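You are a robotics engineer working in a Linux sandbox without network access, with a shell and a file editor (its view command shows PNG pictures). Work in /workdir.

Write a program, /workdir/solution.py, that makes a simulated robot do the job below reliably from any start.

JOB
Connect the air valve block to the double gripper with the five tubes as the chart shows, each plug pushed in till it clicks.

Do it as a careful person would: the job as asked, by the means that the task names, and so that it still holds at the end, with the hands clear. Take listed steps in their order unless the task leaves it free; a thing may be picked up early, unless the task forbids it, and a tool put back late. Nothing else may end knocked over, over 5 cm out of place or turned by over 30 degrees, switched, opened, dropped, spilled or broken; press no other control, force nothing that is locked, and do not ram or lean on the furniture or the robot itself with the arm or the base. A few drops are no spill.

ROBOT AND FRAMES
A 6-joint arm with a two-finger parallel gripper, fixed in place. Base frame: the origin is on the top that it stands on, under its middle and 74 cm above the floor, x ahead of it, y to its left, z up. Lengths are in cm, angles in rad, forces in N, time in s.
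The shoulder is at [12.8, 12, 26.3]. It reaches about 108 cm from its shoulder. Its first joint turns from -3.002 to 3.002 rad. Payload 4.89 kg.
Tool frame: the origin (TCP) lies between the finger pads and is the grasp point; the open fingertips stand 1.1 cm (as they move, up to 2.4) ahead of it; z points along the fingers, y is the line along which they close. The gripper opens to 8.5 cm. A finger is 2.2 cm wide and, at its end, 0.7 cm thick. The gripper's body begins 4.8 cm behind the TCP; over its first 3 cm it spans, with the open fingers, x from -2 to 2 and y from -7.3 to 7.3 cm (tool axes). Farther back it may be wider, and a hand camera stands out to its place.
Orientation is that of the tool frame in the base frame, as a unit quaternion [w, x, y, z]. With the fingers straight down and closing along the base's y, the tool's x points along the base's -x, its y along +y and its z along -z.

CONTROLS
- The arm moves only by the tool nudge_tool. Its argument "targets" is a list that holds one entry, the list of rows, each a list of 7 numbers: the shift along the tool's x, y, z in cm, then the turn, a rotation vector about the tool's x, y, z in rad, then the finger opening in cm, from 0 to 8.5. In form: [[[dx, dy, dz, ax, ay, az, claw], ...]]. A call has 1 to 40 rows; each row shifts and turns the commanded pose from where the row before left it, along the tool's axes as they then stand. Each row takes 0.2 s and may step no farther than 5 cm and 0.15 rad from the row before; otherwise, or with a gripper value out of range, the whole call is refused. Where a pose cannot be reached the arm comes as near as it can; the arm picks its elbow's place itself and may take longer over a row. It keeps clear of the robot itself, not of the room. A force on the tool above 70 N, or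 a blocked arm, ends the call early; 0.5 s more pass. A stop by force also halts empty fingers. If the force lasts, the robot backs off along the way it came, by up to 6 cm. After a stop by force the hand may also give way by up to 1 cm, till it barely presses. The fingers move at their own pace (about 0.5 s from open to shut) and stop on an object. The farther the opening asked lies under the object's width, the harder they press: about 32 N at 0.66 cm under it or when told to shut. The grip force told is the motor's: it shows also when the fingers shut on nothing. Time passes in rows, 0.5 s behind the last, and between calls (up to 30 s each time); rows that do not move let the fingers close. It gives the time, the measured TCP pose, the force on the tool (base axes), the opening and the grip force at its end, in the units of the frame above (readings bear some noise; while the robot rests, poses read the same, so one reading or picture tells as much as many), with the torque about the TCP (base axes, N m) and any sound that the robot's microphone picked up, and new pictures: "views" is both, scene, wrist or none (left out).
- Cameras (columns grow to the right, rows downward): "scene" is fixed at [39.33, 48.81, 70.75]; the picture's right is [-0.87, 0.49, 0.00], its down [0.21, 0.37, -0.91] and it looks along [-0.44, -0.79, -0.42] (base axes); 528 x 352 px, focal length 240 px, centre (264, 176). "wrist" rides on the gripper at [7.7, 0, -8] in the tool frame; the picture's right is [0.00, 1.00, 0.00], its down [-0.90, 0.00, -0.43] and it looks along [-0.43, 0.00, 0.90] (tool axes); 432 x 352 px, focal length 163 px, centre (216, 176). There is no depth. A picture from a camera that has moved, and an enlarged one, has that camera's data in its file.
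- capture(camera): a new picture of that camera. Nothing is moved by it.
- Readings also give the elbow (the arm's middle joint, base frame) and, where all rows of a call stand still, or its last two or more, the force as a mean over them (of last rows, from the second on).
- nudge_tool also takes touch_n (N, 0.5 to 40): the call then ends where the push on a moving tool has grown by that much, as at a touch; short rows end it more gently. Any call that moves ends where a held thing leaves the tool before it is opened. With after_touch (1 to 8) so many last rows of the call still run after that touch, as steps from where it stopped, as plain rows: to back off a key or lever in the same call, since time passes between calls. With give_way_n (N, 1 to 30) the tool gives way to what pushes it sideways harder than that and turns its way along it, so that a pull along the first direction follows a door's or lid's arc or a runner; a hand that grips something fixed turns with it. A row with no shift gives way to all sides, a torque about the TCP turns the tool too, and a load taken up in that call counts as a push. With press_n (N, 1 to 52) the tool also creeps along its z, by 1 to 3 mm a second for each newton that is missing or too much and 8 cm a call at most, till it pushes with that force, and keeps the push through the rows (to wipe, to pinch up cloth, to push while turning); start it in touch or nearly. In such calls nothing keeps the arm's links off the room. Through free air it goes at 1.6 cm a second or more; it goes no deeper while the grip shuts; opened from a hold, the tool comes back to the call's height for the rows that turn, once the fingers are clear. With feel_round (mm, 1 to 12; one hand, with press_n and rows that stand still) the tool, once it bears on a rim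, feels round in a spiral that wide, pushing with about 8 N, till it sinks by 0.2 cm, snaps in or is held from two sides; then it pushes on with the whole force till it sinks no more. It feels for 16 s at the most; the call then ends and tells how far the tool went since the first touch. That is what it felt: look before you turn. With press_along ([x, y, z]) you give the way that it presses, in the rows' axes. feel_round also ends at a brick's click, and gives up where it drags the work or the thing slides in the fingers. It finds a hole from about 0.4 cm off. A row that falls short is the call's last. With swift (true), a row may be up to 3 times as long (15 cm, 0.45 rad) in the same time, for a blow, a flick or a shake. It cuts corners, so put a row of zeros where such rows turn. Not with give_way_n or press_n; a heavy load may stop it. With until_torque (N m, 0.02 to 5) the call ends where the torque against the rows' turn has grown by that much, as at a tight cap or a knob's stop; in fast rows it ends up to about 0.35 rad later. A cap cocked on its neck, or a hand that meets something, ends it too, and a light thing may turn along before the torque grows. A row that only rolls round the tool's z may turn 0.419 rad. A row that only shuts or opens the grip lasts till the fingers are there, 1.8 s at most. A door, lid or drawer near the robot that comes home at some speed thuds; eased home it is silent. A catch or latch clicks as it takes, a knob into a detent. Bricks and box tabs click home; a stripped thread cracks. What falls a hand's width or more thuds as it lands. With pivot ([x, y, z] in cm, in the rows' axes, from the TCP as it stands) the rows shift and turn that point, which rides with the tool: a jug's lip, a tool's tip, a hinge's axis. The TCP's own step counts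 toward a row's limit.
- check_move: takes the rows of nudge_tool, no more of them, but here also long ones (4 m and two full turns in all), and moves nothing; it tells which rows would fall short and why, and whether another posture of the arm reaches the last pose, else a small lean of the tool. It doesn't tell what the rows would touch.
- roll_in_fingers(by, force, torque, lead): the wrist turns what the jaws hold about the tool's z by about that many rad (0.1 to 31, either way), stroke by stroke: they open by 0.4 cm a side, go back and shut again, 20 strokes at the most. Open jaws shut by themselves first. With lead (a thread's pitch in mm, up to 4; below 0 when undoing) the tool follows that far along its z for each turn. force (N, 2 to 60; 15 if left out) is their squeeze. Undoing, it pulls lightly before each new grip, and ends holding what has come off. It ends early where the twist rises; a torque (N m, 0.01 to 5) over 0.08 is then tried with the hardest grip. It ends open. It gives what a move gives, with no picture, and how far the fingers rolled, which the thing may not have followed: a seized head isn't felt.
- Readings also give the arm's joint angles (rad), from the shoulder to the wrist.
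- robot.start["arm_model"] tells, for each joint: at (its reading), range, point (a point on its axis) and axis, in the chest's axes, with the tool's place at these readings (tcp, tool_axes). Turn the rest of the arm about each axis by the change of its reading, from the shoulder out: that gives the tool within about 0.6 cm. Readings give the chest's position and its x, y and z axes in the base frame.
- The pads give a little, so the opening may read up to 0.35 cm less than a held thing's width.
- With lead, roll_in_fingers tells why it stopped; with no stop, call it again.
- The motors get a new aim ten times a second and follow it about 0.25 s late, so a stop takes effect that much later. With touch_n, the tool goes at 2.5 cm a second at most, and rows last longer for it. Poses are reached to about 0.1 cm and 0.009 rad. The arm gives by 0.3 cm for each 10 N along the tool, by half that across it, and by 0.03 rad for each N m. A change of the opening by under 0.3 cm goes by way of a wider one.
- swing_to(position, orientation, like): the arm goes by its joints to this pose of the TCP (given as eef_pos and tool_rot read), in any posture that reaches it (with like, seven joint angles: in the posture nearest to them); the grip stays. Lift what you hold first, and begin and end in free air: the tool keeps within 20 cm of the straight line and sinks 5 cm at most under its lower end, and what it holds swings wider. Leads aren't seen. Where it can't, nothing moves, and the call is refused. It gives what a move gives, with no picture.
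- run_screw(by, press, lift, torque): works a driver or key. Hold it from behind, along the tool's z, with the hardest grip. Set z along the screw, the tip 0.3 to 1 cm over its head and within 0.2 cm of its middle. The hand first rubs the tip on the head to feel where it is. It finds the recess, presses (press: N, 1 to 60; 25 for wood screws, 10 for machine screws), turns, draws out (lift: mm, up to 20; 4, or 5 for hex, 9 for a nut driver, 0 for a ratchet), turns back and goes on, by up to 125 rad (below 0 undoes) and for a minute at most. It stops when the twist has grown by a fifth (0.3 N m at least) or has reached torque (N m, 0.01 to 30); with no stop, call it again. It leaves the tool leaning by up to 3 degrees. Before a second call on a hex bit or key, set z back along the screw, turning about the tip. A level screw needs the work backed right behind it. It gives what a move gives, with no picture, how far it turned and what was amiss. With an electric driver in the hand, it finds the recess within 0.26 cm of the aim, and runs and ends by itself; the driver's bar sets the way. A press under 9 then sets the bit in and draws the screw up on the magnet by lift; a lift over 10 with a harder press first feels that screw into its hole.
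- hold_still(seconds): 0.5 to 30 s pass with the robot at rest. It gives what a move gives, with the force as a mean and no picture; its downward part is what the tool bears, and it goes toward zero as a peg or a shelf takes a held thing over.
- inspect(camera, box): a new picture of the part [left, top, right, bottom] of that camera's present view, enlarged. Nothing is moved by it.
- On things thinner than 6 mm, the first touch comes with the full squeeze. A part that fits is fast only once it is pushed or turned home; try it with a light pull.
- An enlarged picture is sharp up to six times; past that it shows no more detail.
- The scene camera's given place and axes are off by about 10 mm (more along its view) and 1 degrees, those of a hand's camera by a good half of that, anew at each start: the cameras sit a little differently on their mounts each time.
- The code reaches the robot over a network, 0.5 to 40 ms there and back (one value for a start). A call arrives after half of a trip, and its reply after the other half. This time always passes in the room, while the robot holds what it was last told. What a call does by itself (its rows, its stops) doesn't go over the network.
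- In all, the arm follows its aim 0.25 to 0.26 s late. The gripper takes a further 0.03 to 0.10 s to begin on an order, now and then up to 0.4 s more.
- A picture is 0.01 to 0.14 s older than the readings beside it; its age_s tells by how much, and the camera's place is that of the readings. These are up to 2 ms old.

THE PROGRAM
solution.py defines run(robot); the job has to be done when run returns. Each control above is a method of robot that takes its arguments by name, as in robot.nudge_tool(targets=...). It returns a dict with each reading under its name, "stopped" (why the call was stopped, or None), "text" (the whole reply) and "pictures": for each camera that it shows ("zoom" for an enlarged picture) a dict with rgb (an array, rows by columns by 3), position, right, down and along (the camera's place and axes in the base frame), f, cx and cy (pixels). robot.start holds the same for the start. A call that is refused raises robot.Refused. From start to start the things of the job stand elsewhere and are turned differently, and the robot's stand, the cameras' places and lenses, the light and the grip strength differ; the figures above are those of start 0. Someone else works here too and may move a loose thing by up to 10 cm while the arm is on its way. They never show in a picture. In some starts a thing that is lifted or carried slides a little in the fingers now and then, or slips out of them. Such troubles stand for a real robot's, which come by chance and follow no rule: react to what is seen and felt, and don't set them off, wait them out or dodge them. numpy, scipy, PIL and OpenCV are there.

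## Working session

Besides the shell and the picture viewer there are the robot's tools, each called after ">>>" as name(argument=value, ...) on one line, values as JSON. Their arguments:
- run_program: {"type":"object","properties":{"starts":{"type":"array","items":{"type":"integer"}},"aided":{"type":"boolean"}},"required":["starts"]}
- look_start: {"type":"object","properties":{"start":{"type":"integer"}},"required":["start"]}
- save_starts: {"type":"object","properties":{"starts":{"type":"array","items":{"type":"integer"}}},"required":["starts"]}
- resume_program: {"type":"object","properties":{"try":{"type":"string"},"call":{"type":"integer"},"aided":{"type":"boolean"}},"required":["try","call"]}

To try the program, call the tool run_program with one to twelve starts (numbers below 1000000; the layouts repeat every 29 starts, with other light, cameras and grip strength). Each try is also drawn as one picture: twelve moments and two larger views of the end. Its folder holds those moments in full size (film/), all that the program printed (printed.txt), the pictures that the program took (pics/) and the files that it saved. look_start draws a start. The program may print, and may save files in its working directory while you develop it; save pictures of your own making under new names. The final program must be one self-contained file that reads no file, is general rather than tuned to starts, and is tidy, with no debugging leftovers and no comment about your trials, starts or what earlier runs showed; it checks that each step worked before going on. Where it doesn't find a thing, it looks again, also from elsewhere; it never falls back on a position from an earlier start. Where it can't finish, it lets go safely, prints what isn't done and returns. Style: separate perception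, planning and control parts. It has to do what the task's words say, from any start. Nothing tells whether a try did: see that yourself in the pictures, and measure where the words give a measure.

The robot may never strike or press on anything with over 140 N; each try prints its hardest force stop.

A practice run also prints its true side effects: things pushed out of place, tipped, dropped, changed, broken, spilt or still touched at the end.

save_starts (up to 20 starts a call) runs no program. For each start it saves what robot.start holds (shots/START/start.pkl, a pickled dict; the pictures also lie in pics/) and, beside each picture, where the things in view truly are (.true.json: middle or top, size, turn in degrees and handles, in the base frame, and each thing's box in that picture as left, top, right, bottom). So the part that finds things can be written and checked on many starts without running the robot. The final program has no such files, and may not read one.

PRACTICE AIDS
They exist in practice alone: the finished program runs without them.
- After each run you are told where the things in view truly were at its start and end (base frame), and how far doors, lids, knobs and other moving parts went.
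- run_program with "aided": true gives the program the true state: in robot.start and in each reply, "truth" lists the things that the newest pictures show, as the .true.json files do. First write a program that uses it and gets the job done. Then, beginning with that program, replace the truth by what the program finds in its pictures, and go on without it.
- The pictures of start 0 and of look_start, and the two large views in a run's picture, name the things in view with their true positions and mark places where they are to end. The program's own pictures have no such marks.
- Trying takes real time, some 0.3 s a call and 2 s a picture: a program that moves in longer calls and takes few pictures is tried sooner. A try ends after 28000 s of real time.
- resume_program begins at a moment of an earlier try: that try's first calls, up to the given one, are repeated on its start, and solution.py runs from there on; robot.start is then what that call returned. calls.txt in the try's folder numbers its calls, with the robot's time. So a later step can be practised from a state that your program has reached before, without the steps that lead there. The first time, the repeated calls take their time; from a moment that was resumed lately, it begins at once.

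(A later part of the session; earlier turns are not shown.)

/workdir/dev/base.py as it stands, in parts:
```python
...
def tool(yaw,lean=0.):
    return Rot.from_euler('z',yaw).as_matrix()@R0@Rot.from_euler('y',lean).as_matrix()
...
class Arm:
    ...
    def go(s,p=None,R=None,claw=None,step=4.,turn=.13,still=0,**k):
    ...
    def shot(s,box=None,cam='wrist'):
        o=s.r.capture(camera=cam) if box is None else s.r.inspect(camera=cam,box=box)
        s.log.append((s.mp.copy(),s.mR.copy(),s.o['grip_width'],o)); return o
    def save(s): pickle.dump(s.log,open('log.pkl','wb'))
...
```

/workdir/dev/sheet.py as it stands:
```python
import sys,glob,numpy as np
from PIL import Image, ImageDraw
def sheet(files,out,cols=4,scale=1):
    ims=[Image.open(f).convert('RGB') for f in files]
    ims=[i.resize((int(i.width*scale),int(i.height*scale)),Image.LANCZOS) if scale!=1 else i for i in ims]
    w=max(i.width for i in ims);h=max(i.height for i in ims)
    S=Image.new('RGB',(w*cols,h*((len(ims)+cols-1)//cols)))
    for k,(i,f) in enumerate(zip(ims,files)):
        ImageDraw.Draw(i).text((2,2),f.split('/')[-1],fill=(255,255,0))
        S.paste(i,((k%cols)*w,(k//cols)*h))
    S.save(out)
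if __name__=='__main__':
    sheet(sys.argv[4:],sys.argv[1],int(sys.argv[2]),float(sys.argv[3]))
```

View /workdir/pics/a.png

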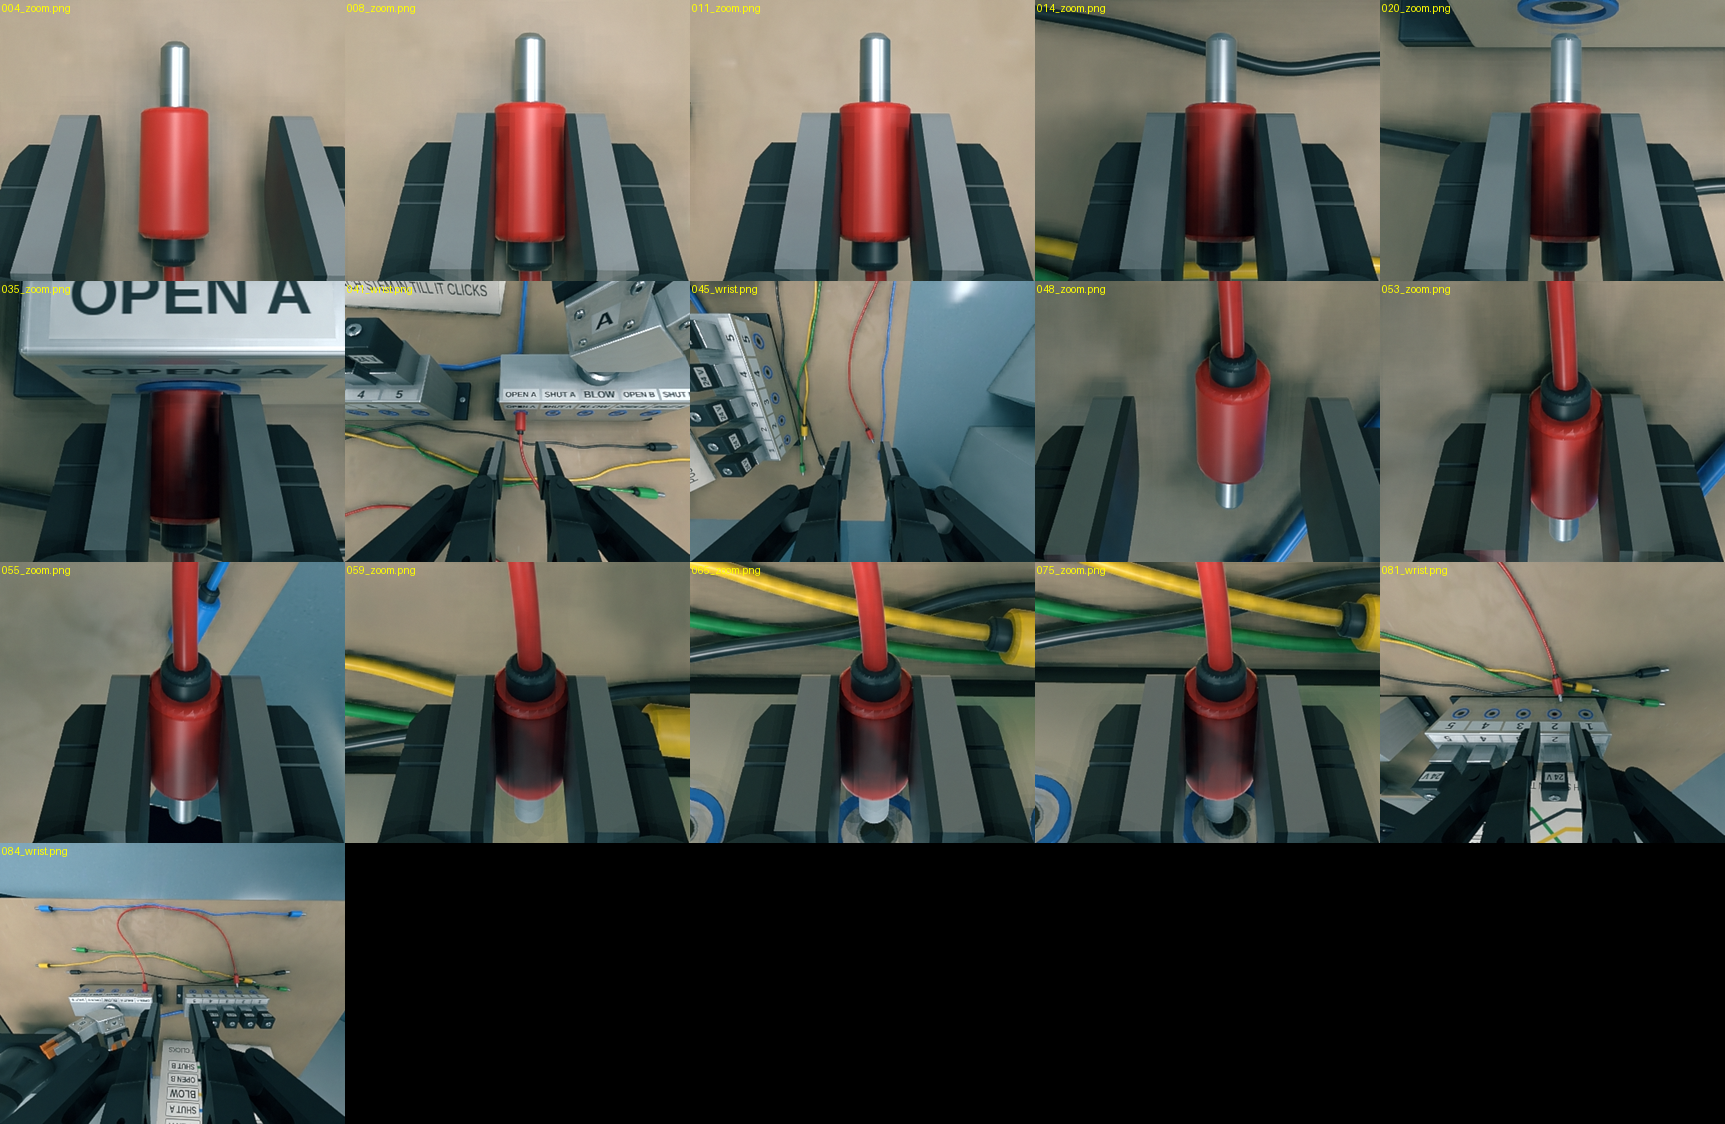

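```bash
cd /workdir; cat > dev/t5.py <<'EOF'
import pickle,numpy as np,cv2,json
np.set_printoptions(precision=2,suppress=True,linewidth=200)
def rect(P,x0,x1,y0,y1,s,z=.3):
    C=np.c_[P['right'],P['down'],P['along']]
    X,Y=np.meshgrid(np.arange(x0,x1,1/s),np.arange(y0,y1,1/s),indexing='ij')
    q=(np.dstack([X,Y,X*0+z])-P['position'])@C
    q[q[...,2]<1]=[1e3,1e3,1]
    return cv2.remap(P['rgb'],(q[...,0]/q[...,2]*P['f']+P['cx']-.5).astype('f4'),(q[...,1]/q[...,2]*P['f']+P['cy']-.5).astype('f4'),cv2.INTER_LINEAR)
out=[]
for i in range(20):
    d=pickle.load(open(f'shots/{i}/start.pkl','rb'))
    row=[]
    for c in ('scene','wrist'):
        P=d['pictures'][c]
        L=np.log(cv2.GaussianBlur(P['rgb'].astype('f4'),(0,0),.6)+8)
        bg=np.log(cv2.medianBlur(P['rgb'],11).astype('f4')+8)
        u,v=L[...,0]-L[...,1],L[...,1]-L[...,2];ub,vb=bg[...,0]-bg[...,1],bg[...,1]-bg[...,2]
        table=(ub+vb>.12)&(ub>-.05)&(vb>.02)&(ub<.35)&(vb<.5)
        print(i,c,'table',np.median(ub[table]).round(2),np.median(vb[table]).round(2),np.median(np.exp(bg[table]),0).round(),end=' | ')
        du,dv=u-ub,v-vb
        m=np.dstack([(du>.18),(du<-.18)&(dv>-.03),(dv>.18)&(du>-.08)])&table[...,None]
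        im=(m*255).astype('u1');im[table&~m.any(2)]=50
        row.append(rect(dict(P,rgb=im),-30,90,-110,40,1.5))
    print()
    out.append(np.hstack(row))
cv2.imwrite('pics/a.png',np.vstack([np.hstack(out[k:k+4]) for k in range(0,20,4)])[...,::-1])
EOF
python3 dev/t5.py
```

```text
0 scene table 0.09 0.23 [138. 127. 102.] | 0 wrist table 0.06 0.14 [164. 156. 135.] | 
1 scene table 0.1 0.16 [170. 155. 133.] | 1 wrist table 0.09 0.15 [188. 172. 149.] | 
2 scene table 0.08 0.13 [187. 171. 151.] | 2 wrist table 0.06 0.11 [167. 159. 143.] | 
3 scene table 0.06 0.12 [199. 187. 165.] | 3 wrist table 0.04 0.14 [155. 149. 129.] | 
4 scene table 0.06 0.17 [148. 140. 119.] | 4 wrist table 0.05 0.19 [152. 147. 122.] | 
5 scene table 0.02 0.12 [167. 164. 145.] | 5 wrist table 0.01 0.12 [151. 149. 133.] | 
6 scene table 0.08 0.2 [148. 137. 113.] | 6 wrist table 0.07 0.14 [153. 142. 123.] | 
7 scene table 0.18 0.23 [218. 182. 144.] | 7 wrist table 0.05 0.16 [176. 169. 146.] | 
8 scene table 0.1 0.17 [150. 136. 115.] | 8 wrist table 0.04 0.14 [131. 125. 109.] | 
9 scene table 0.04 0.12 [151. 146. 130.] | 9 wrist table 0.05 0.13 [153. 145. 127.] | 
10 scene table 0.12 0.2 [163. 146. 121.] | 10 wrist table 0.07 0.18 [155. 144. 122.] | 
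11 scene table 0.03 0.12 [173. 168. 150.] | 11 wrist table 0.09 0.14 [157. 144. 126.] | 
12 scene table 0.09 0.17 [162. 149. 127.] | 12 wrist table 0.06 0.15 [151. 142. 123.] | 
13 scene table 0.04 0.19 [143. 139. 116.] | 13 wrist table 0.04 0.14 [141. 137. 119.] | 
14 scene table 0.02 0.11 [169. 166. 148.] | 14 wrist table 0.05 0.1 [196. 187. 169.] | 
15 scene table 0.07 0.13 [181. 168. 149.] | 15 wrist table 0.08 0.15 [189. 175. 152.] | 
16 scene table 0.08 0.14 [157. 144. 125.] | 16 wrist table 0.09 0.15 [155. 142. 122.] | 
17 scene table -0.01 0.15 [140. 141. 121.] | 17 wrist table 0.05 0.16 [157. 149. 128.] | 
18 scene table 0.06 0.19 [149. 139. 115.] | 18 wrist table 0.03 0.18 [145. 141. 119.] | 
19 scene table 0.08 0.15 [132. 122. 105.] | 19 wrist table 0.05 0.13 [179. 171. 151.] | 
```

View /workdir/pics/a.png

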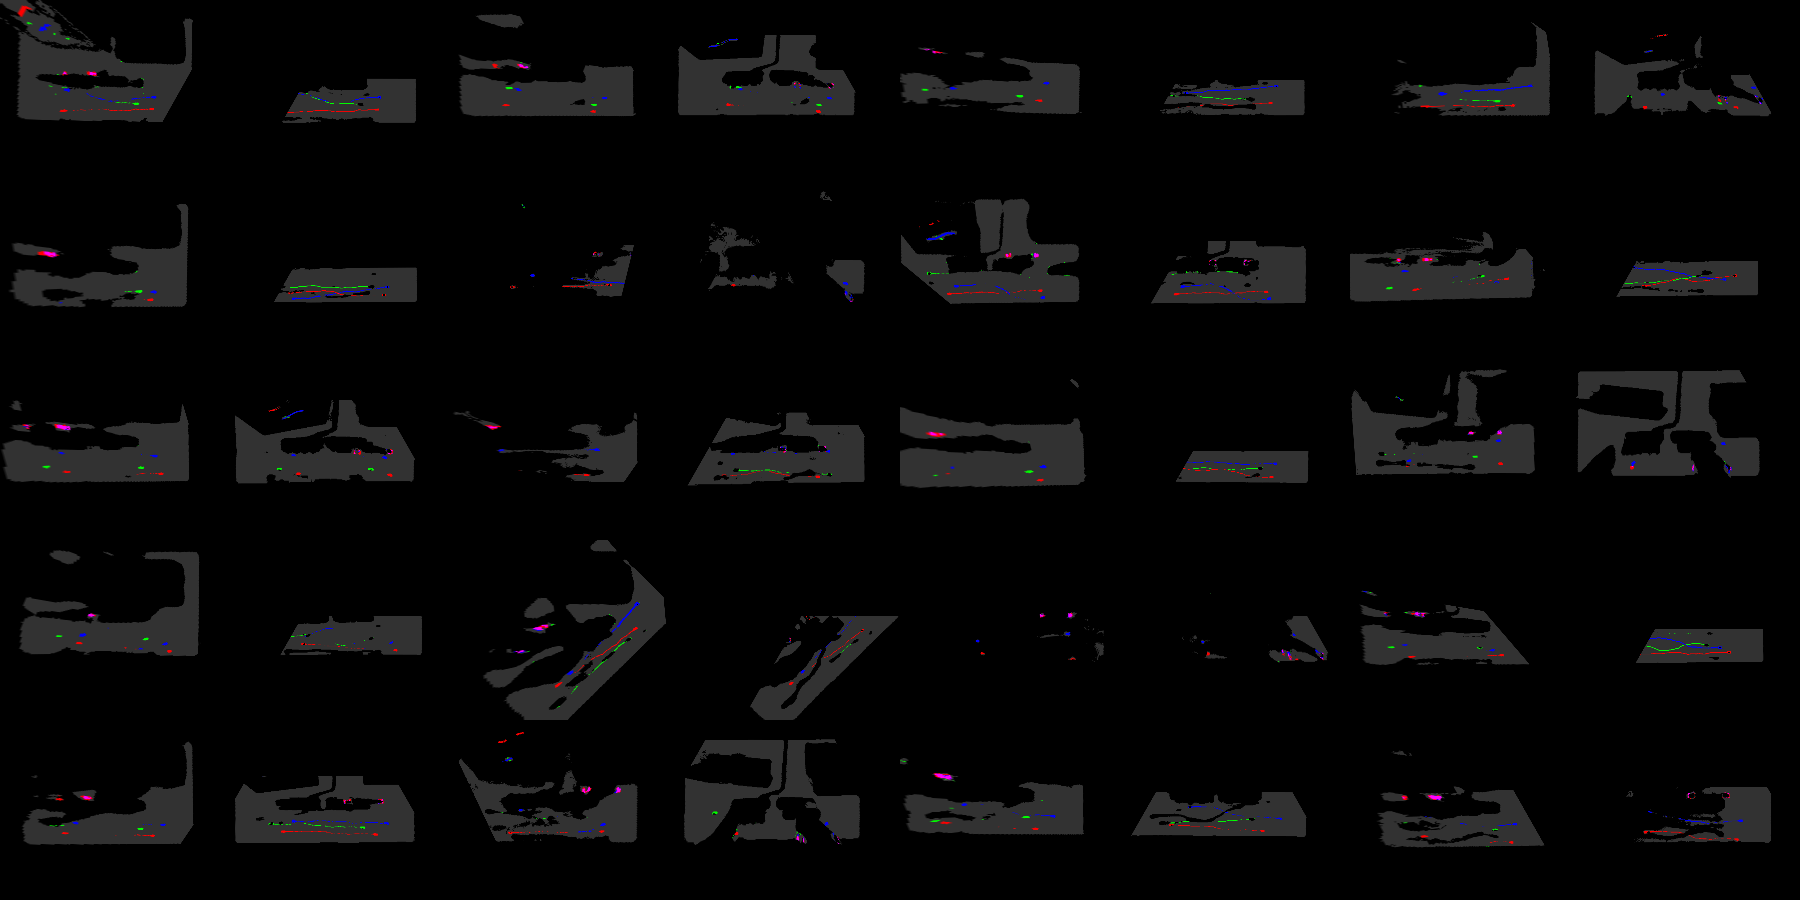

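```bash
cd /workdir; cat dev/base.py > solution.py; cat >> solution.py <<'EOF'
def run(robot):
    a=Arm(robot)
    print(robot.start['pictures']['scene']['position'])
    a.go([15,-40,42]);a.go([50,-15,36],tool(0,0))
    a.go([50,-15,36],tool(-1.9+0,-1.35))
    a.shot();a.shot([108,0,324,176]);a.shot(cam='scene')
    a.go([50,-15,36],tool(-2.5+0,-1.35))
    a.shot()
    a.go([45,-35,25],tool(-1.57,0));a.go([45,-35,25],tool(-2.8,0),claw=1.4)
    P=a.shot(cam='scene')['pictures']['scene'];C=np.c_[P['right'],P['down'],P['along']];q=C.T@(a.mp+[0,0,9]-P['position'])
    u,v=q[:2]/q[2]*P['f']+[P['cx'],P['cy']];u=int(np.clip(u,90,438));v=int(np.clip(v,80,272))
    a.shot([u-90,v-80,u+90,v+80],'scene')
    a.save()
EOF
```

```text
(no output)
```

>>> run_program(starts=[17], aided=true)

```text
start 17: the program ran to its end; ended at 14 s after 12 calls; force stops 0; side effects: none; picture: runs/006_start17/film.png
truly, at the start (base frame, cm): blue air tube middle [48.7, -35.3, 0.3]; blue tube plug middle [48.5, -66.0, 0.7], turned 0.0 degrees; red air tube middle [44.9, -39.1, 0.3]; red tube plug middle [45.4, -69.8, 0.7], turned 0.0 degrees; green air tube middle [34.1, -53.4, 0.3]; green tube plug middle [31.3, -83.9, 0.7], turned -3.0 degrees; green tube plug middle [33.6, -22.8, 0.7], turned -176.0 degrees; yellow air tube middle [37.0, -34.7, 0.5]; yellow tube plug middle [30.3, -63.1, 0.7], turned 5.0 degrees; yellow tube plug middle [39.7, -7.4, 0.7], turned -150.0 degrees; black air tube middle [39.2, -47.5, 0.3]; black tube plug middle [42.5, -78.0, 0.7], turned 6.0 degrees; black tube plug middle [35.5, -17.0, 0.7], turned -175.0 degrees; air line chart middle [3.4, -67.2, 13.3], turned 84.0 degrees
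truly, at the end (base frame, cm): blue air tube middle [48.7, -35.3, 0.3]; blue tube plug middle [48.5, -66.0, 0.7], turned 0.0 degrees; blue tube plug middle [48.9, -4.5, 0.7], turned 179.0 degrees; red air tube middle [44.9, -39.1, 0.3]; red tube plug middle [45.4, -69.8, 0.7], turned 0.0 degrees; red tube plug middle [44.4, -8.3, 0.7], turned 1.0 degrees; green air tube middle [34.1, -53.4, 0.3]; green tube plug middle [31.3, -83.9, 0.7], turned -3.0 degrees; green tube plug middle [33.6, -22.8, 0.7], turned -176.0 degrees; yellow air tube middle [37.0, -34.7, 0.5]; yellow tube plug middle [30.3, -63.1, 0.7], turned 5.0 degrees; yellow tube plug middle [39.7, -7.4, 0.7], turned -150.0 degrees; black air tube middle [39.2, -47.5, 0.3]; black tube plug middle [42.5, -78.0, 0.7], turned 6.0 degrees; black tube plug middle [35.5, -17.0, 0.7], turned -175.0 degrees
[ 39.72 -64.4   54.03]
go [ 15. -40.  42.] err [-0.04  0.1   0.09] [-0.004  0.004  0.   ] F [0.5, 0.0, -0.6] w 8.52 0.0 []
go [ 50. -15.  36.] err [ 0.06 -0.03 -0.04] [0. 0. 0.] F [-0.5, -0.7, -0.6] w 8.52 0.1 []
go [ 50. -15.  36.] err [-0.05 -0.17 -0.07] [0.395 0.282 0.486] F [0.1, -0.3, -0.4] w 8.52 0.1 ["out of reach, approached as far as the arm can: row 13 (row 13: the arm would meet the robot's body; short by 0.0 cm and 0.122 rad)"]
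go [ 50. -15.  36.] err [-0.05 -0.18 -0.06] [0.481 0.159 1.073] F [-0.3, 0.4, 0.0] w 8.52 0.1 ["out of reach, approached as far as the arm can: row 1 (row 1: the arm would meet the robot's body; short by 0.0 cm and 0.122 rad)"]
go [ 45. -35.  25.] err [ 0.1  -0.08  0.03] [ 0.001 -0.004  0.006] F [0.6, 0.0, -0.5] w 8.52 0.0 []
go [ 45. -35.  25.] err [ 0.    0.09 -0.06] [-0.004 -0.003  0.004] F [1.4, 0.6, 0.5] w 1.37 0.0 []
```

```bash
cd /workdir; python3 dev/sheet.py pics/a.png 3 1 $(ls runs/006*/pics/*.png | grep -v 000_)
```

```text
(no output)
```

View /workdir/pics/a.png

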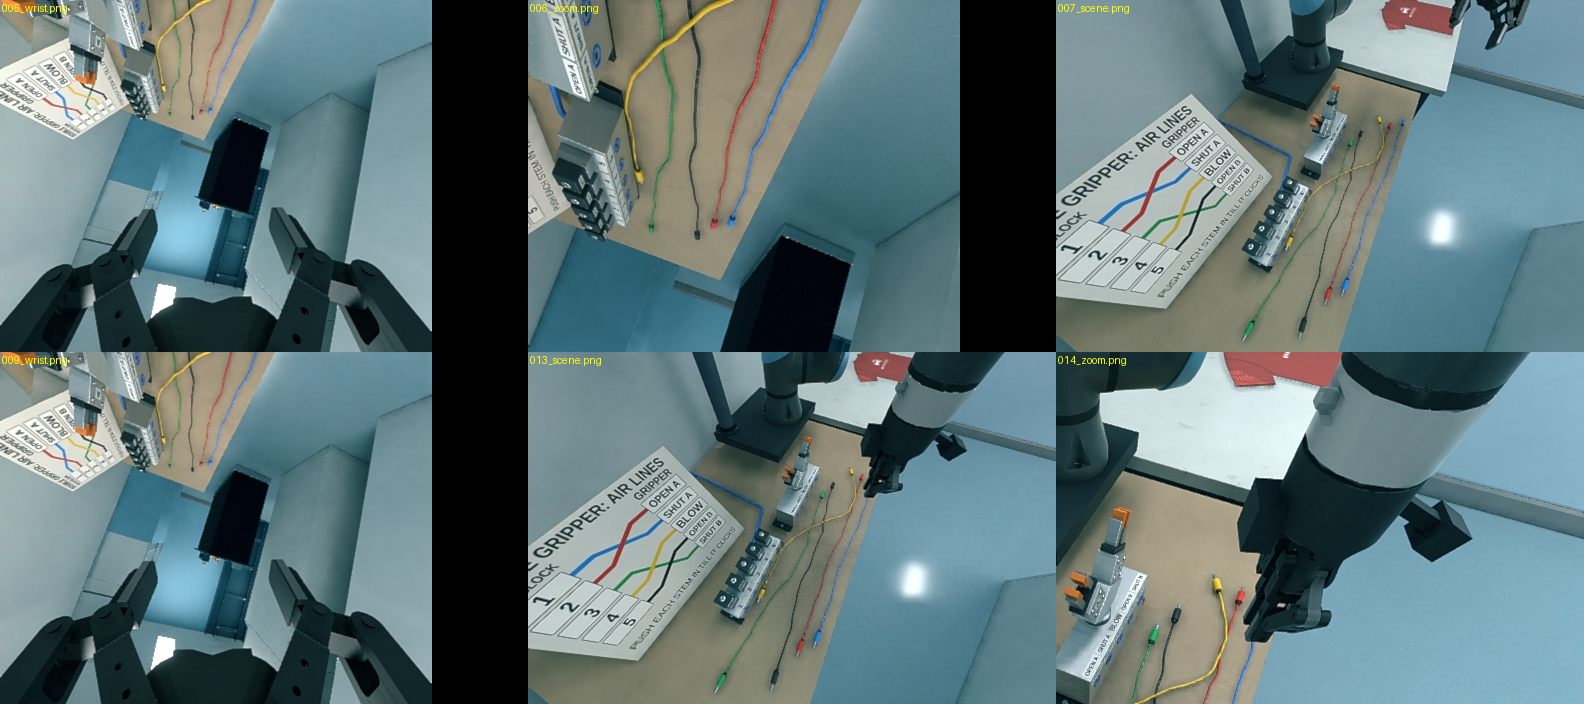

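```bash
cd /workdir; mkdir -p src; cat > src/a_head.py <<'EOF'
"""Connects the valve block to the double gripper with five tubes, as the chart shows.

Lengths are in cm, angles in rad, forces in N.  A pose of the hand is the vector
(x, y, z, yaw, lean, roll); with all three angles at zero the fingers point straight down.
"""
import itertools
from dataclasses import dataclass, field

import cv2
import numpy as np
from scipy import ndimage
from scipy.optimize import least_squares, linear_sum_assignment
from scipy.spatial.transform import Rotation

COLOURS = ("red", "green", "blue", "yellow", "black")
UP = np.array([0.0, 0.0, 1.0])

# The parts.  Places on a plug are measured from the middle of its body, towards the stem.
BODY_RADIUS, BODY_HALF = 0.675, 1.25
STEM_RADIUS, STEM_TIP = 0.3, 2.55
COLLAR_RADIUS, COLLAR_END = 0.4, -1.75
TUBE_RADIUS, TUBE_LENGTH = 0.2, 58.0
PORT_PITCH, PORT_HEIGHT, RING_RADIUS = 4.2, 4.75, 0.93
BLOCK_HALF, BLOCK_DEPTH, BLOCK_HEIGHT = 10.7, 6.2, 8.2

# The hand.
FINGER_HALF, FINGER_THICK, WIDE_OPEN = 1.1, 0.75, 8.5


class Failure(Exception):
    """A step did not work."""


# ----------------------------------------------------------------------------- geometry

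def unit(vector):
    return np.asarray(vector, float) / np.linalg.norm(vector)


def heading(angle):
    return np.array([np.cos(angle), np.sin(angle), 0.0])


def bearing(vector):
    return float(np.arctan2(vector[1], vector[0]))


def wrap(angle):
    return (angle + np.pi) % (2 * np.pi) - np.pi


def tool_axes(pose):
    """The tool's axes, as columns, for one pose or an array of poses."""
    pose = np.asarray(pose, float)
    angles = np.stack([pose[..., 3], pose[..., 5], pose[..., 4] + np.pi], -1)
    return Rotation.from_euler("ZXY", angles).as_matrix()


def pose_of(position, axes):
    yaw, roll, lean = Rotation.from_matrix(axes).as_euler("ZXY")
    return np.array([*position, yaw, wrap(lean - np.pi), roll])


def pose_placing(point_in_tool, place, yaw, lean=0.0, roll=0.0):
    """The pose with these angles that brings a point of the tool to a place."""
    pose = np.array([0, 0, 0, yaw, lean, roll], float)
    pose[:3] = place - tool_axes(pose) @ point_in_tool
    return pose


def shifted(pose, offset):
    return np.r_[pose[:3] + offset, pose[3:]]


def interpolate(start, end, step, turn):
    """Poses from just after start up to end, in even steps of at most this size."""
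    change = end - start
    count = max(np.linalg.norm(change[:3]) / step, np.abs(change[3:]).sum() / turn)
    count = max(1, int(np.ceil(count)))
    return start + np.outer(np.arange(1, count + 1) / count, change)


def tip_reach(opening):
    """How far the fingertips stand ahead of the TCP at this opening."""
    return 2.42 - 0.025 * max(opening - 1.2, 0.0) ** 2


@dataclass
class Frame:
    """A level frame: 'out' points away from the ports, 'along' to the right when facing them."""
    origin: np.ndarray
    angle: float

    @property
    def out(self):
        return heading(self.angle)

    @property
    def along(self):
        return heading(self.angle + np.pi / 2)

    @property
    def axes(self):
        return np.column_stack([self.out, self.along, UP])

    def point(self, out, along, height):
        return self.origin + np.stack(np.broadcast_arrays(out, along, height), -1) @ self.axes.T

    def local(self, points):
        return (points - self.origin) @ self.axes


@dataclass
class Block(Frame):
    """A block with five ports; the origin lies on the table under the middle port."""
    port_height: float = PORT_HEIGHT

    def ports(self):
        return self.point(0.0, PORT_PITCH * np.arange(-2, 3), self.port_height)
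EOF
cat > src/c_kin.py <<'EOF'


# ----------------------------------------------------------------------------- planning

class Kinematics:
    """Closed-form joint angles and link places of the arm, elbow up."""

    def __init__(self, start):
        model = start["arm_model"]
        chest, axes = np.array(start["chest position"]), np.array(start["chest axes"])
        points = chest + np.array(model["point"]) @ axes
        across = np.array(model["axis"][1]) @ axes
        forward = np.cross(across, UP)
        self.base = points[0]
        _, shoulder, _, elbow, knuckle, wrist, _ = (points - self.base) @ np.column_stack([forward, across, UP])
        self.sides = shoulder[1], elbow[1], wrist[1]
        self.upper = np.linalg.norm(elbow[::2])
        self.fore = np.linalg.norm((knuckle - elbow)[::2])
        bend = np.array(model["axis"][5]) @ axes
        tool_z = np.array(model["tool_axes"][2]) @ axes
        tcp = chest + np.array(model["tcp"]) @ axes
        self.hand = (tcp - points[5]) @ tool_z
        self.wrist = abs((tcp - points[5]) @ bend)
        self.limits = np.array(model["range"])[[0, 1, 3, 4, 5, 6]]

    def solve(self, poses):
        """For an array of poses: joint angles, slack to the nearest limit, and spheres round the links."""
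        axes = tool_axes(poses)
        tool_x, tool_z = axes[:, :, 0], axes[:, :, 2]
        centre = poses[:, :3] - self.hand * tool_z - self.base
        radius = np.hypot(centre[:, 0], centre[:, 1])
        swing = np.arctan2(centre[:, 1], centre[:, 0]) - np.arcsin(np.minimum(self.sides[2] / radius, 1))
        forward = np.column_stack([np.cos(swing), np.sin(swing), 0 * swing])
        across = np.cross(UP, forward)
        bend = np.cross(across, tool_z)
        sine = np.linalg.norm(bend, axis=1)
        bend /= sine[:, None]
        knuckle = centre + self.wrist * bend
        ahead, height = (knuckle * forward).sum(1), knuckle[:, 2]
        span = np.hypot(ahead, height)
        fold = np.arccos(np.clip((span ** 2 - self.upper ** 2 - self.fore ** 2) / (2 * self.upper * self.fore), -1, 1))
        lift = np.arctan2(ahead, height) - np.arctan2(self.fore * np.sin(fold), self.upper + self.fore * np.cos(fold))
        pitch = lift + fold - np.arctan2(-(bend * forward).sum(1), -bend[:, 2]) + np.pi / 2
        joints = np.column_stack([
            swing, lift, fold, wrap(pitch - np.pi / 2) + np.pi / 2, np.arctan2(sine, (across * tool_z).sum(1)),
            np.arctan2((np.cross(bend, tool_x) * tool_z).sum(1), (bend * tool_x).sum(1))])
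        slack = np.minimum(joints - self.limits[:, 0], self.limits[:, 1] - joints).min(1)
        slack = np.min([slack, fold - 0.3, sine - 0.3, (radius - self.sides[2] - 3) / 10], axis=0)

        elbow = self.upper * (np.sin(lift)[:, None] * forward + np.cos(lift)[:, None] * UP)
        near = knuckle + (self.sides[1] - self.sides[2]) * across
        links = [(self.sides[0] * across, elbow + self.sides[0] * across, 6.0, 7),
                 (elbow + self.sides[1] * across, near, 4.3, 10),
                 (near - 1.5 * across, knuckle, 4.3, 4),
                 (knuckle + 1.5 * bend, centre, 4.3, 4),
                 (centre - 1.5 * tool_z, centre + 10 * tool_z, 4.4, 4)]
        centres = [a + share * (b - a) for a, b, _, count in links for share in np.linspace(0, 1, count)]
        radii = [size for _, _, size, count in links for _ in range(count)]
        return joints, slack, np.stack(centres, 1) + self.base, np.array(radii)

    def unwind(self, pose):
        """The same pose, with its yaw on the turn that the last joint can reach."""
        joints = self.solve(pose[None])[0][0]
        pose = pose.copy()
        pose[3] += 2 * np.pi * round((joints[0] - joints[5] - pose[3]) / (2 * np.pi))
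        return pose


def hand_spheres(opening):
    """Rows of (x, y, z, radius) in the tool frame that cover the fingers, the gripper and its camera."""
    tip, inner = tip_reach(opening), opening / 2
    knuckle = np.array([5.7 + 0.075 * opening, -6.4 - 0.25 * opening])
    joint = np.array([inner + 2.5, tip - 5.1])
    finger = [(0.73, inner + 0.37, tip - back, 0.37) for back in (0.37, 1.2, 2.0)]
    finger += [(0.6, inner + 0.9, tip - 2.7, 0.6), (0.65, inner + 1.3, tip - 3.9, 0.7)]
    finger += [(0.6, *(joint + share * (knuckle - joint)), 0.75) for share in (0, 0.33, 0.67, 1)]
    finger += [(1.0, inner * 0.7 + 0.8, -3.4, 1.0)]
    spheres = [(sx * x, sy * y, z, r) for x, y, z, r in finger for sx in (-1, 1) for sy in (-1, 1)]
    spheres += [(0, y, -6.6, 2.0) for y in (-2.3, 0, 2.3)] + [(0, 0, -10.4, 4.0), (0, 0, -13, 4.3)]
    spheres += [(-3.9, 0, -8.2, 1.8), (-3.9, 0, -10.4, 1.8), (8.3, 0, -9.3, 2.5), (5.4, 0, -10.8, 1.6)]
    return np.array(spheres)
EOF
cat > dev/t6.py <<'EOF'
exec(open('src/a_head.py').read()+open('src/c_kin.py').read())
import pickle
np.set_printoptions(precision=3,suppress=True,linewidth=200)
for s in (0,13):
    st=pickle.load(open(f'shots/{s}/start.pkl','rb'));K=Kinematics(st);print(K.__dict__.values())
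    print(K.solve(np.array([[*st['eef_pos'],0,0,0]]))[:2],st['joint angles'])
st=pickle.load(open(f'shots/0/start.pkl','rb'));K=Kinematics(st)
for p,q in (([42,-21,14,.6,1,0],[-0.428, 0.487, 1.981, 1.784, 2.377, -0.721]),([42,-37,14,-.6,1,0],[-0.932, 0.815, 1.288, 1.131, 1.847, -0.187]),([33,-57,8,-np.pi,-.5,0],[-1.175, 0.74, 1.567, 2.103, 2.025, 2.011]),([45.8,-65.07,10.77,np.pi/2+.28,.785,0],[-1.171, 0.84,1.777, 3.4, 1.653, -3.054])):
    print(K.solve(np.array([p]))[:2],q)
ims=[]
for f,k in (('runs/006_start17/log.pkl',-1),('runs/004_start0/log.pkl',-1)):
    p,R,w,o=pickle.load(open(f,'rb'))[k];P=o['pictures']['zoom'];C=np.c_[P['right'],P['down'],P['along']]
    im=cv2.resize(P['rgb'],None,fx=1.6,fy=1.6);im=(255*(im/255)**.6).astype('u1')
    H=hand_spheres(w);_,_,c,r=K.solve(pose_of(p,R)[None])
    sh={'runs/006_start17/log.pkl':(0,0),'runs/004_start0/log.pkl':(0,0)}[f]
    for X,rr in zip(np.r_[p+H[:,:3]@R.T,c[0]],np.r_[H[:,3],r]):
        q=C.T@(X-P['position']);uv=(q[:2]/q[2]*P['f']+[P['cx'],P['cy']]+sh)*1.6
        cv2.circle(im,tuple(uv.astype(int)),int(rr/q[2]*P['f']*1.6),(255,0,255),1)
    ims.append(im[:560])
cv2.imwrite('pics/a.png',np.hstack(ims)[...,::-1])
EOF
python3 dev/t6.py
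```

```text
dict_values([array([ 5.88 ,  0.006, 26.31 ]), (np.float64(13.803747803734002), np.float64(0.702343702343), np.float64(13.394704394691)), np.float64(42.505043177492375), np.float64(39.19875767530694), np.float64(24.210869000869007), np.float64(9.998448000858998), array([[-2.967,  2.967],
       [-1.658,  1.955],
       [ 0.035,  2.862],
       [-1.152,  4.765],
       [-2.967,  2.967],
       [-3.054,  3.054]])])
(array([[-0.517, -0.169,  1.83 ,  1.66 ,  1.571, -0.517]]), array([0.7])) [-0.518, -0.171, 0.0, 1.831, 1.66, 1.571, -0.518]
dict_values([array([ 5.99,  0.  , 26.31]), (np.float64(13.798755), np.float64(0.699707), np.float64(13.397223)), np.float64(42.49912988593573), np.float64(39.20280205696885), np.float64(24.210263999999995), np.float64(9.991831), array([[-2.967,  2.967],
       [-1.658,  1.955],
       [ 0.035,  2.862],
       [-1.152,  4.765],
       [-2.967,  2.967],
       [-3.054,  3.054]])])
(array([[ 0.065, -0.192,  1.965,  1.773,  1.571,  0.065]]), array([0.7])) [0.065, -0.194, 0.0, 1.965, 1.772, 1.571, 0.065]
(array([[-0.429,  0.484,  1.982,  1.79 ,  2.376, -0.732]]), array([0.393])) [-0.428, 0.487, 1.981, 1.784, 2.377, -0.721]
(array([[-0.929,  0.822,  1.28 ,  1.128,  1.847, -0.183]]), array([0.662])) [-0.932, 0.815, 1.288, 1.131, 1.847, -0.187]
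(array([[-1.17 ,  0.743,  1.563,  2.096,  2.028,  2.021]]), array([0.597])) [-1.175, 0.74, 1.567, 2.103, 2.025, 2.011]
(array([[-1.169,  0.839,  1.773,  3.394,  1.656, -3.056]]), array([-0.001])) [-1.171, 0.84, 1.777, 3.4, 1.653, -3.054]
```

View /workdir/pics/a.png

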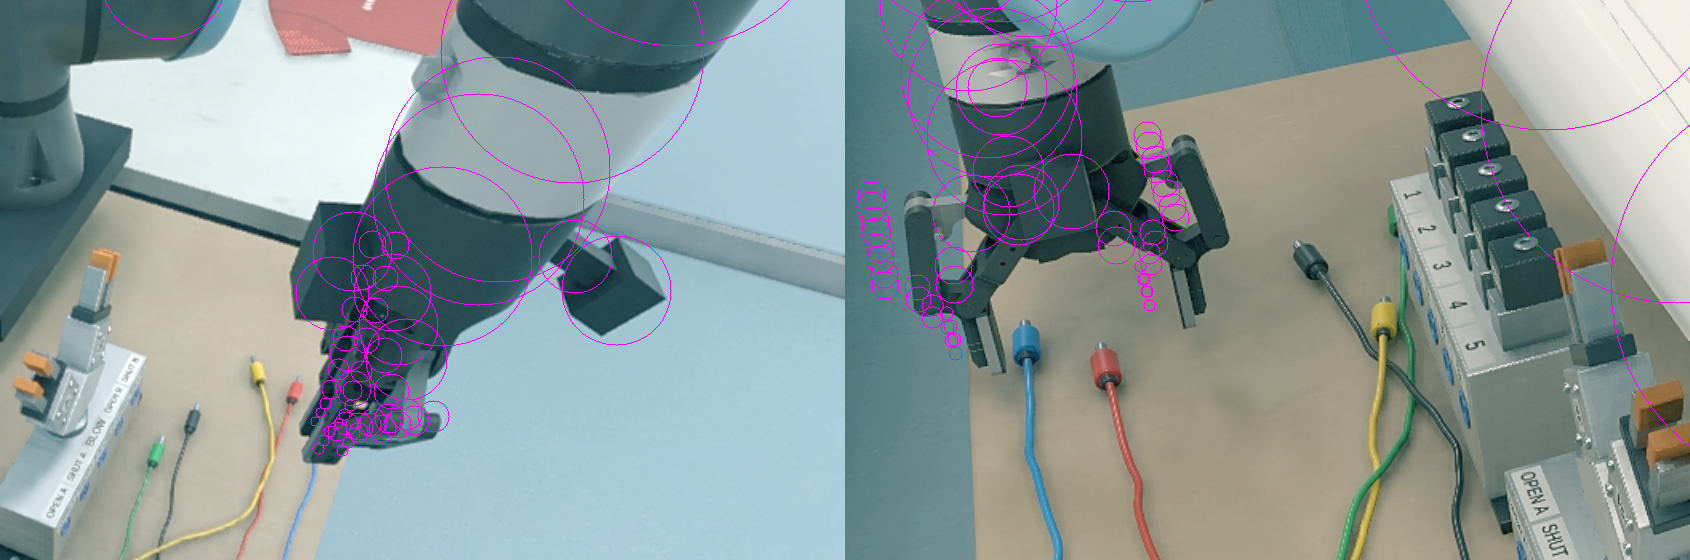

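```bash
cd /workdir; cat > src/b1_view.py <<'EOF'


# ----------------------------------------------------------------------------- perception

class View:
    """A picture with its camera.  'mount' corrects the stated place and turn of the camera."""

    def __init__(self, picture, mount=None):
        self.picture = picture
        self.rgb = picture["rgb"]
        self.focal, self.centre = picture["f"], np.array([picture["cx"], picture["cy"]])
        self.size = np.array(self.rgb.shape[1::-1])
        self.eye = np.array(picture["position"], float)
        self.axes = np.column_stack([picture["right"], picture["down"], picture["along"]])
        if mount is not None:
            self.eye = self.eye + self.axes @ mount[:3]
            self.axes = self.axes @ Rotation.from_rotvec(mount[3:]).as_matrix()

    def pixel(self, points):
        local = (points - self.eye) @ self.axes
        return local[..., :2] / np.maximum(local[..., 2:], 1e-3) * self.focal + self.centre

    def sees(self, points, margin=1.0):
        pixel = self.pixel(points)
        return ((pixel > margin) & (pixel < self.size - margin)).all(-1)

    def ray(self, pixel):
        flat = (np.asarray(pixel, float) - self.centre) / self.focal
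        return np.concatenate([flat, np.ones_like(flat[..., :1])], -1) @ self.axes.T

    def on_level(self, pixel, height):
        """Where the pixels' rays meet a level plane; very far away for rays that miss it."""
        ray = self.ray(pixel)
        return self.eye + ray * ((height - self.eye[2]) / np.minimum(ray[..., 2:], -1e-3))

    def sample(self, points, image=None):
        """The picture, or an image of its size, at a two-dimensional array of points."""
        pixel = np.clip(self.pixel(points) - 0.5, -5, 5000).astype(np.float32)
        image = self.rgb.astype(np.float32) if image is None else image
        return cv2.remap(image, pixel[..., 0], pixel[..., 1], cv2.INTER_LINEAR, borderMode=cv2.BORDER_REPLICATE)


def log_colour(rgb):
    return np.log(np.maximum(rgb, 0).astype(np.float32) + 8)


def blueness(logs):
    return logs[..., 2] - logs[..., 0]


def peaks(score, threshold, spacing):
    """Rows and columns of the local maxima above a threshold, best first."""
    found = np.argwhere((score > threshold) & (score == ndimage.maximum_filter(score, spacing)))
    return found[np.argsort(-score[tuple(found.T)])]


def find_rings(view, frame):
    """Places of port rings (blue, round a dark hole) in a view from the front, near a guessed frame."""
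    scale = 10
    out, along = np.meshgrid(np.arange(-16, 16, 1 / scale), np.arange(-48, 48, 1 / scale), indexing="ij")
    grid = frame.point(out, along, PORT_HEIGHT)
    logs = log_colour(view.sample(grid))
    blue, bright = blueness(logs), logs.mean(2)
    rows, columns = np.mgrid[-25:26, -25:26] / scale
    score = np.zeros(out.shape, np.float32)
    for stretch, shear in itertools.product((0.7, 1.0, 1.4), (-0.4, 0.0, 0.4)):
        radius = np.hypot(rows / stretch, columns + shear * rows / stretch)

        def band(image, inner, outer, side=True):
            kernel = ((radius >= inner) & (radius < outer) & side).astype(np.float32)
            return cv2.filter2D(image, -1, kernel / kernel.sum())

        ring = np.minimum(band(blue, 0.8, 1.05, columns < 0), band(blue, 0.8, 1.05, columns > 0))
        ring -= band(blue, 1.25, 1.55)
        hole = band(bright, 0.45, 0.7) - band(bright, 0, 0.25)
        score = np.maximum(score, np.minimum(ring / 0.1, hole / 0.2))
    score[~view.sees(grid, 6)] = 0
    return grid[tuple(peaks(score, 0.7, 15)[:40].T)]


def rows_of_ports(rings, eye):
    """Blocks that explain five evenly spaced rings each, facing the eye."""
    blocks = []
    for first, last in itertools.combinations(rings, 2):
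        if abs(np.linalg.norm(last - first) / (4 * PORT_PITCH) - 1) > 0.15:
            continue
        row = first + np.outer(np.linspace(0, 1, 5), last - first)
        if np.linalg.norm(row[:, None] - rings, axis=2).min(1).max() < 0.5:
            angle = bearing(last - first) + np.pi / 2
            if heading(angle) @ (eye - row[2]) < 0:
                angle -= np.pi
            if all(np.linalg.norm(row[2, :2] - other.origin[:2]) > BLOCK_HALF for other in blocks):
                blocks.append(Block(row[2] * [1, 1, 0], wrap(angle)))
    return blocks


def find_hole(view, block, port, search):
    """The pixel of a port's dark hole, looked for within 'search' of its expected place; None if unseen."""
    scale = 30
    span = np.arange(-(search + 1.4) * scale, (search + 1.4) * scale + 1) / scale
    grid = port + span[None, :, None] * block.along + span[:, None, None] * UP
    if not view.sees(port, 12):
        return None
    logs = log_colour(view.sample(grid))
    radius = np.hypot(*np.mgrid[-42:43, -42:43]) / scale

    def band(image, inner, outer):
        kernel = ((radius >= inner) & (radius < outer)).astype(np.float32)
        return cv2.filter2D(image, -1, kernel / kernel.sum())

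    bright, blue = logs.mean(2), blueness(logs)
    ring = band(blue, 0.82, 1.03) - band(blue, 1.2, 1.4)
    hole = band(bright, 0.42, 0.68) - band(bright, 0, 0.28)
    score = np.minimum(ring / 0.1, hole / 0.2) * (np.hypot(*np.meshgrid(span, span)) < search)
    row, column = np.unravel_index(score.argmax(), score.shape)
    if score[row, column] < 0.8:
        return None
    middle = np.array([row, column], float)
    index = np.indices(score.shape).transpose(1, 2, 0)
    for _ in range(3):
        distance = np.linalg.norm(index - middle, axis=2) / scale
        dark, light = np.median(bright[distance < 0.2]), np.median(bright[(distance > 0.45) & (distance < 0.65)])
        weight = np.clip((light - bright) / max(light - dark, 0.05) * 2 - 0.5, 0, 1) * (distance < 0.55)
        middle = np.tensordot(weight, index, 2) / max(weight.sum(), 1e-6)
    height, side = span[0] + middle / scale
    return view.pixel(port + side * block.along + height * UP)


def adjust(pictures, blocks, mount):
    """Fits the camera's mount and the blocks' places to the holes in all pictures.

    Returns the blocks, the mount and how far (cm) the holes lie from the fit."""
    def unpack(x):
        return [Block(np.array([*x[7 + 3 * i:9 + 3 * i], 0.0]), x[9 + 3 * i], x[6]) for i in range(len(blocks))], x[:6]

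    def misfits(x):
        fitted, correction = unpack(x)
        ports = np.concatenate([block.ports() for block in fitted])
        errors = []
        for picture, numbers, pixels in sightings:
            view = View(picture, correction)
            distance = np.linalg.norm(ports[numbers] - view.eye, axis=1, keepdims=True)
            errors.append(((view.pixel(ports[numbers]) - pixels) * distance / view.focal).ravel())
        return np.concatenate(errors)

    def cost(x):
        return np.r_[misfits(x), 0.02 * x[:3], 1.0 * x[3:6], 0.1 * (x[6] - PORT_HEIGHT)]

    x = np.r_[mount, blocks[0].port_height, np.ravel([[*block.origin[:2], block.angle] for block in blocks])]
    for search in (1.9, 0.8, 0.5):
        sightings = []
        fitted, correction = unpack(x)
        for picture in pictures:
            view = View(picture, correction)
            holes = [find_hole(view, block, port, search) for block in fitted for port in block.ports()]
            numbers = [n for n, hole in enumerate(holes) if hole is not None]
            if len(numbers) >= 2:
                sightings.append((picture, numbers, np.array([holes[n] for n in numbers])))
        if not sightings:
            raise Failure("the ports were not seen")
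        x = least_squares(cost, x, loss="soft_l1", f_scale=0.03).x
    return *unpack(x), np.abs(misfits(x))
EOF
cat > dev/t7.py <<'EOF'
exec(open('src/a_head.py').read()+open('src/b1_view.py').read())
import pickle,time
np.set_printoptions(precision=3,suppress=True,linewidth=200)
L=pickle.load(open('runs/003_start0/log.pkl','rb'))+pickle.load(open('runs/004_start0/log.pkl','rb'))
Ps=[list(l[3]['pictures'].values())[0] for l in L]
for k in (3,4,15,19,20,22,24,28,30):
    t=time.time();v=View(Ps[k]);r=find_rings(v,Frame(np.array([30,-44,0.]),0));print(k,len(r),rows_of_ports(r,v.eye),time.time()-t)
B=[Block(np.array([29,-59.3,0]),0),Block(np.array([29,-29,0]),0)]
t=time.time()
b,m,e=adjust([Ps[k] for k in (4,6,10,12,20,22,24,26,28,30,32,34)],B,np.zeros(6));print(b,m,len(e),e.mean(),e.max(),time.time()-t)
b,m,e=adjust([Ps[k] for k in (4,10,20,28)],B,np.zeros(6));print(b,m,len(e),e.mean(),e.max())
b,m,e=adjust([Ps[k] for k in (6,12,22,26,32,34)],B,np.zeros(6));print(b,m,len(e),e.mean(),e.max())
EOF
python3 dev/t7.py
```

```text
3 40 [Block(origin=array([ 29.05, -29.2 ,   0.  ]), angle=-0.005494450203216594, port_height=4.75)] 1.790034294128418
4 35 [Block(origin=array([ 29.1, -29.3,   0. ]), angle=-0.010988568682733124, port_height=4.75)] 1.6273865699768066
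15 40 [Block(origin=array([ 30.3, -59.4,   0. ]), angle=0.0, port_height=4.75)] 1.601548671722412
19 40 [Block(origin=array([ 29.35, -28.6 ,   0.  ]), angle=-0.005617918424955182, port_height=4.75)] 1.5271213054656982
20 40 [Block(origin=array([ 29.35, -28.6 ,   0.  ]), angle=-0.005617918424955182, port_height=4.75)] 1.410280466079712
22 40 [Block(origin=array([ 29.  , -33.55,   0.  ]), angle=0.0, port_height=4.75)] 1.4967517852783203
24 40 [Block(origin=array([ 29.4, -28.6,   0. ]), angle=-0.011235482257962559, port_height=4.75)] 1.5295419692993164
28 40 [Block(origin=array([ 29.45, -58.65,   0.  ]), angle=-0.00564965740358403, port_height=4.75)] 1.7074928283691406
30 40 [Block(origin=array([ 29.  , -58.85,   0.  ]), angle=0.0, port_height=4.75)] 1.5515129566192627
[Block(origin=array([ 29.471, -59.005,   0.   ]), angle=np.float64(0.0015423372575381628), port_height=np.float64(4.734000079437761)), Block(origin=array([ 29.458, -29.   ,   0.   ]), angle=np.float64(0.0008162480408438529), port_height=np.float64(4.734000079437761))] [-0.163  0.076  1.473  0.005 -0.006 -0.005] 118 0.013007059708567052 0.15976181623099325 5.165489196777344
[Block(origin=array([ 29.524, -59.018,   0.   ]), angle=np.float64(0.00908441540404888), port_height=np.float64(4.779577530051208)), Block(origin=array([ 29.497, -29.022,   0.   ]), angle=np.float64(0.009147343200071802), port_height=np.float64(4.779577530051208))] [-0.163  0.092  1.416  0.006 -0.006 -0.012] 40 0.00767617792642804 0.017630865920094052
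[Block(origin=array([ 29.481, -59.005,   0.   ]), angle=np.float64(0.0019358147774059826), port_height=np.float64(4.76947233455717)), Block(origin=array([ 29.468, -28.987,   0.   ]), angle=np.float64(0.0016263240289139482), port_height=np.float64(4.76947233455717))] [-0.172  0.088  1.433  0.005 -0.005 -0.005] 58 0.012018347367022746 0.1412388652051963
```

```bash
cd /workdir; python3 - <<'EOF'
s=open('src/b1_view.py').read()
old=s[s.index('def find_rings'):s.index('def rows_of_ports')]
new='''def ring_score(rgb, scale, stretch=1.0, shear=0.0):
    """How much each place of a straightened picture looks like a port: a blue ring round a dark hole."""
    logs = log_colour(rgb)
    blue, bright = blueness(logs), logs.mean(2)
    half = int(1.6 * scale * max(stretch, 1 + abs(shear)))
    rows, columns = np.mgrid[-half:half + 1, -half:half + 1] / scale
    rows = rows / stretch
    columns = columns + shear * rows
    radius, quarter = np.hypot(rows, columns), np.round(np.arctan2(rows, columns) / (np.pi / 2)) % 4

    def band(image, inner, outer, part=True):
        kernel = ((radius >= inner) & (radius < outer) & part).astype(np.float32)
        return cv2.filter2D(image, -1, kernel / kernel.sum())

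    ring = np.min([band(blue, 0.8, 1.05, quarter == side) for side in range(4)], axis=0)
    ring -= np.maximum(band(blue, 1.25, 1.55), band(blue, 0.35, 0.6))
    hole = np.min([band(bright, 0.42, 0.68, quarter % 2 == side) for side in range(2)], axis=0) - band(bright, 0, 0.26)
    return np.minimum(ring / 0.1, hole / 0.2)


def find_rings(view, frame):
    """Places of port rings in a view from the front, near a guessed frame."""
    scale = 8
    out, along = np.meshgrid(np.arange(-18, 18, 1 / scale), np.arange(-48, 48, 1 / scale), indexing="ij")
    grid = frame.point(out, along, PORT_HEIGHT)
    rgb = view.sample(grid)
    score = np.max([ring_score(rgb, scale, stretch, shear)
                    for stretch in (0.7, 1.0, 1.4) for shear in (-0.4, 0.0, 0.4)], axis=0)
    score[~view.sees(grid, 6)] = 0
    found = tuple(peaks(score, 0.4, 15)[:40].T)
    global SC; SC = score[found]
    return grid[found]


'''
s=s.replace(old,new)
old=s[s.index('    logs = log_colour(view.sample(grid))\n    radius = np.hypot(*np.mgrid'):s.index('    middle = np.array([row, column], float)')]
new='''    rgb = view.sample(grid)
    bright = log_colour(rgb).mean(2)
    score = ring_score(rgb, scale) * (np.hypot(*np.meshgrid(span, span)) < search)
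    row, column = np.unravel_index(score.argmax(), score.shape)
    if score[row, column] < 0.5:
        return None
'''
s=s.replace(old,new).replace("scale = 30\n    span = np.arange(-(search + 1.4) * scale, (search + 1.4) * scale + 1)","scale = 24\n    span = np.arange(-(search + 1.6) * scale, (search + 1.6) * scale + 1)")
open('src/b1_view.py','w').write(s)
EOF
sed -i 's/print(k,len(r),rows_of_ports(r,v.eye),time.time()-t)/print(k,SC[:12],[b.origin for b in rows_of_ports(r,v.eye)],round(time.time()-t,1))/' dev/t7.py; python3 dev/t7.py | cut -c1-300
```

```text
3 [3.568 3.41  3.106 2.897 2.4  ] [array([ 29.062, -29.25 ,   0.   ])] 1.4
4 [6.82  6.642 6.403 6.084 4.108] [array([ 29.062, -29.25 ,   0.   ])] 1.4
15 [5.417 4.716 4.664 4.499 4.215 2.479 1.396 0.511] [array([ 30.312, -59.438,   0.   ])] 1.4
19 [2.253 2.092 2.005 1.812 1.81  1.21 ] [array([ 29.375, -28.688,   0.   ])] 1.4
20 [7.054 6.776 6.187 6.158 5.539] [array([ 29.312, -28.688,   0.   ])] 1.5
22 [7.053 5.909 5.549 5.368 3.427] [array([ 29.   , -28.812,   0.   ])] 1.5
24 [6.745 6.745 5.388 4.708 3.567] [array([ 29.438, -28.562,   0.   ])] 1.3
28 [6.553 6.5   6.216 5.966 5.695 0.925 0.722 0.67  0.573 0.539 0.503 0.46 ] [array([ 29.438, -58.625,   0.   ])] 1.3
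30 [6.053 5.457 5.457 5.28  3.456 0.721 0.498] [array([ 29.   , -58.812,   0.   ])] 1.5
[Block(origin=array([ 29.471, -59.005,   0.   ]), angle=np.float64(0.0015321853782850007), port_height=np.float64(4.734037750885452)), Block(origin=array([ 29.458, -28.999,   0.   ]), angle=np.float64(0.0008187075351793819), port_height=np.float64(4.734037750885452))] [-0.163  0.076  1.473  0.005 -0
[Block(origin=array([ 29.524, -59.018,   0.   ]), angle=np.float64(0.00900884123336816), port_height=np.float64(4.779743187434622)), Block(origin=array([ 29.497, -29.022,   0.   ]), angle=np.float64(0.009045628613835495), port_height=np.float64(4.779743187434622))] [-0.164  0.092  1.415  0.006 -0.00
[Block(origin=array([ 29.481, -59.005,   0.   ]), angle=np.float64(0.0019264730602229008), port_height=np.float64(4.768365226801847)), Block(origin=array([ 29.468, -28.988,   0.   ]), angle=np.float64(0.0016679813046586727), port_height=np.float64(4.768365226801847))] [-0.172  0.088  1.434  0.005 -0
```

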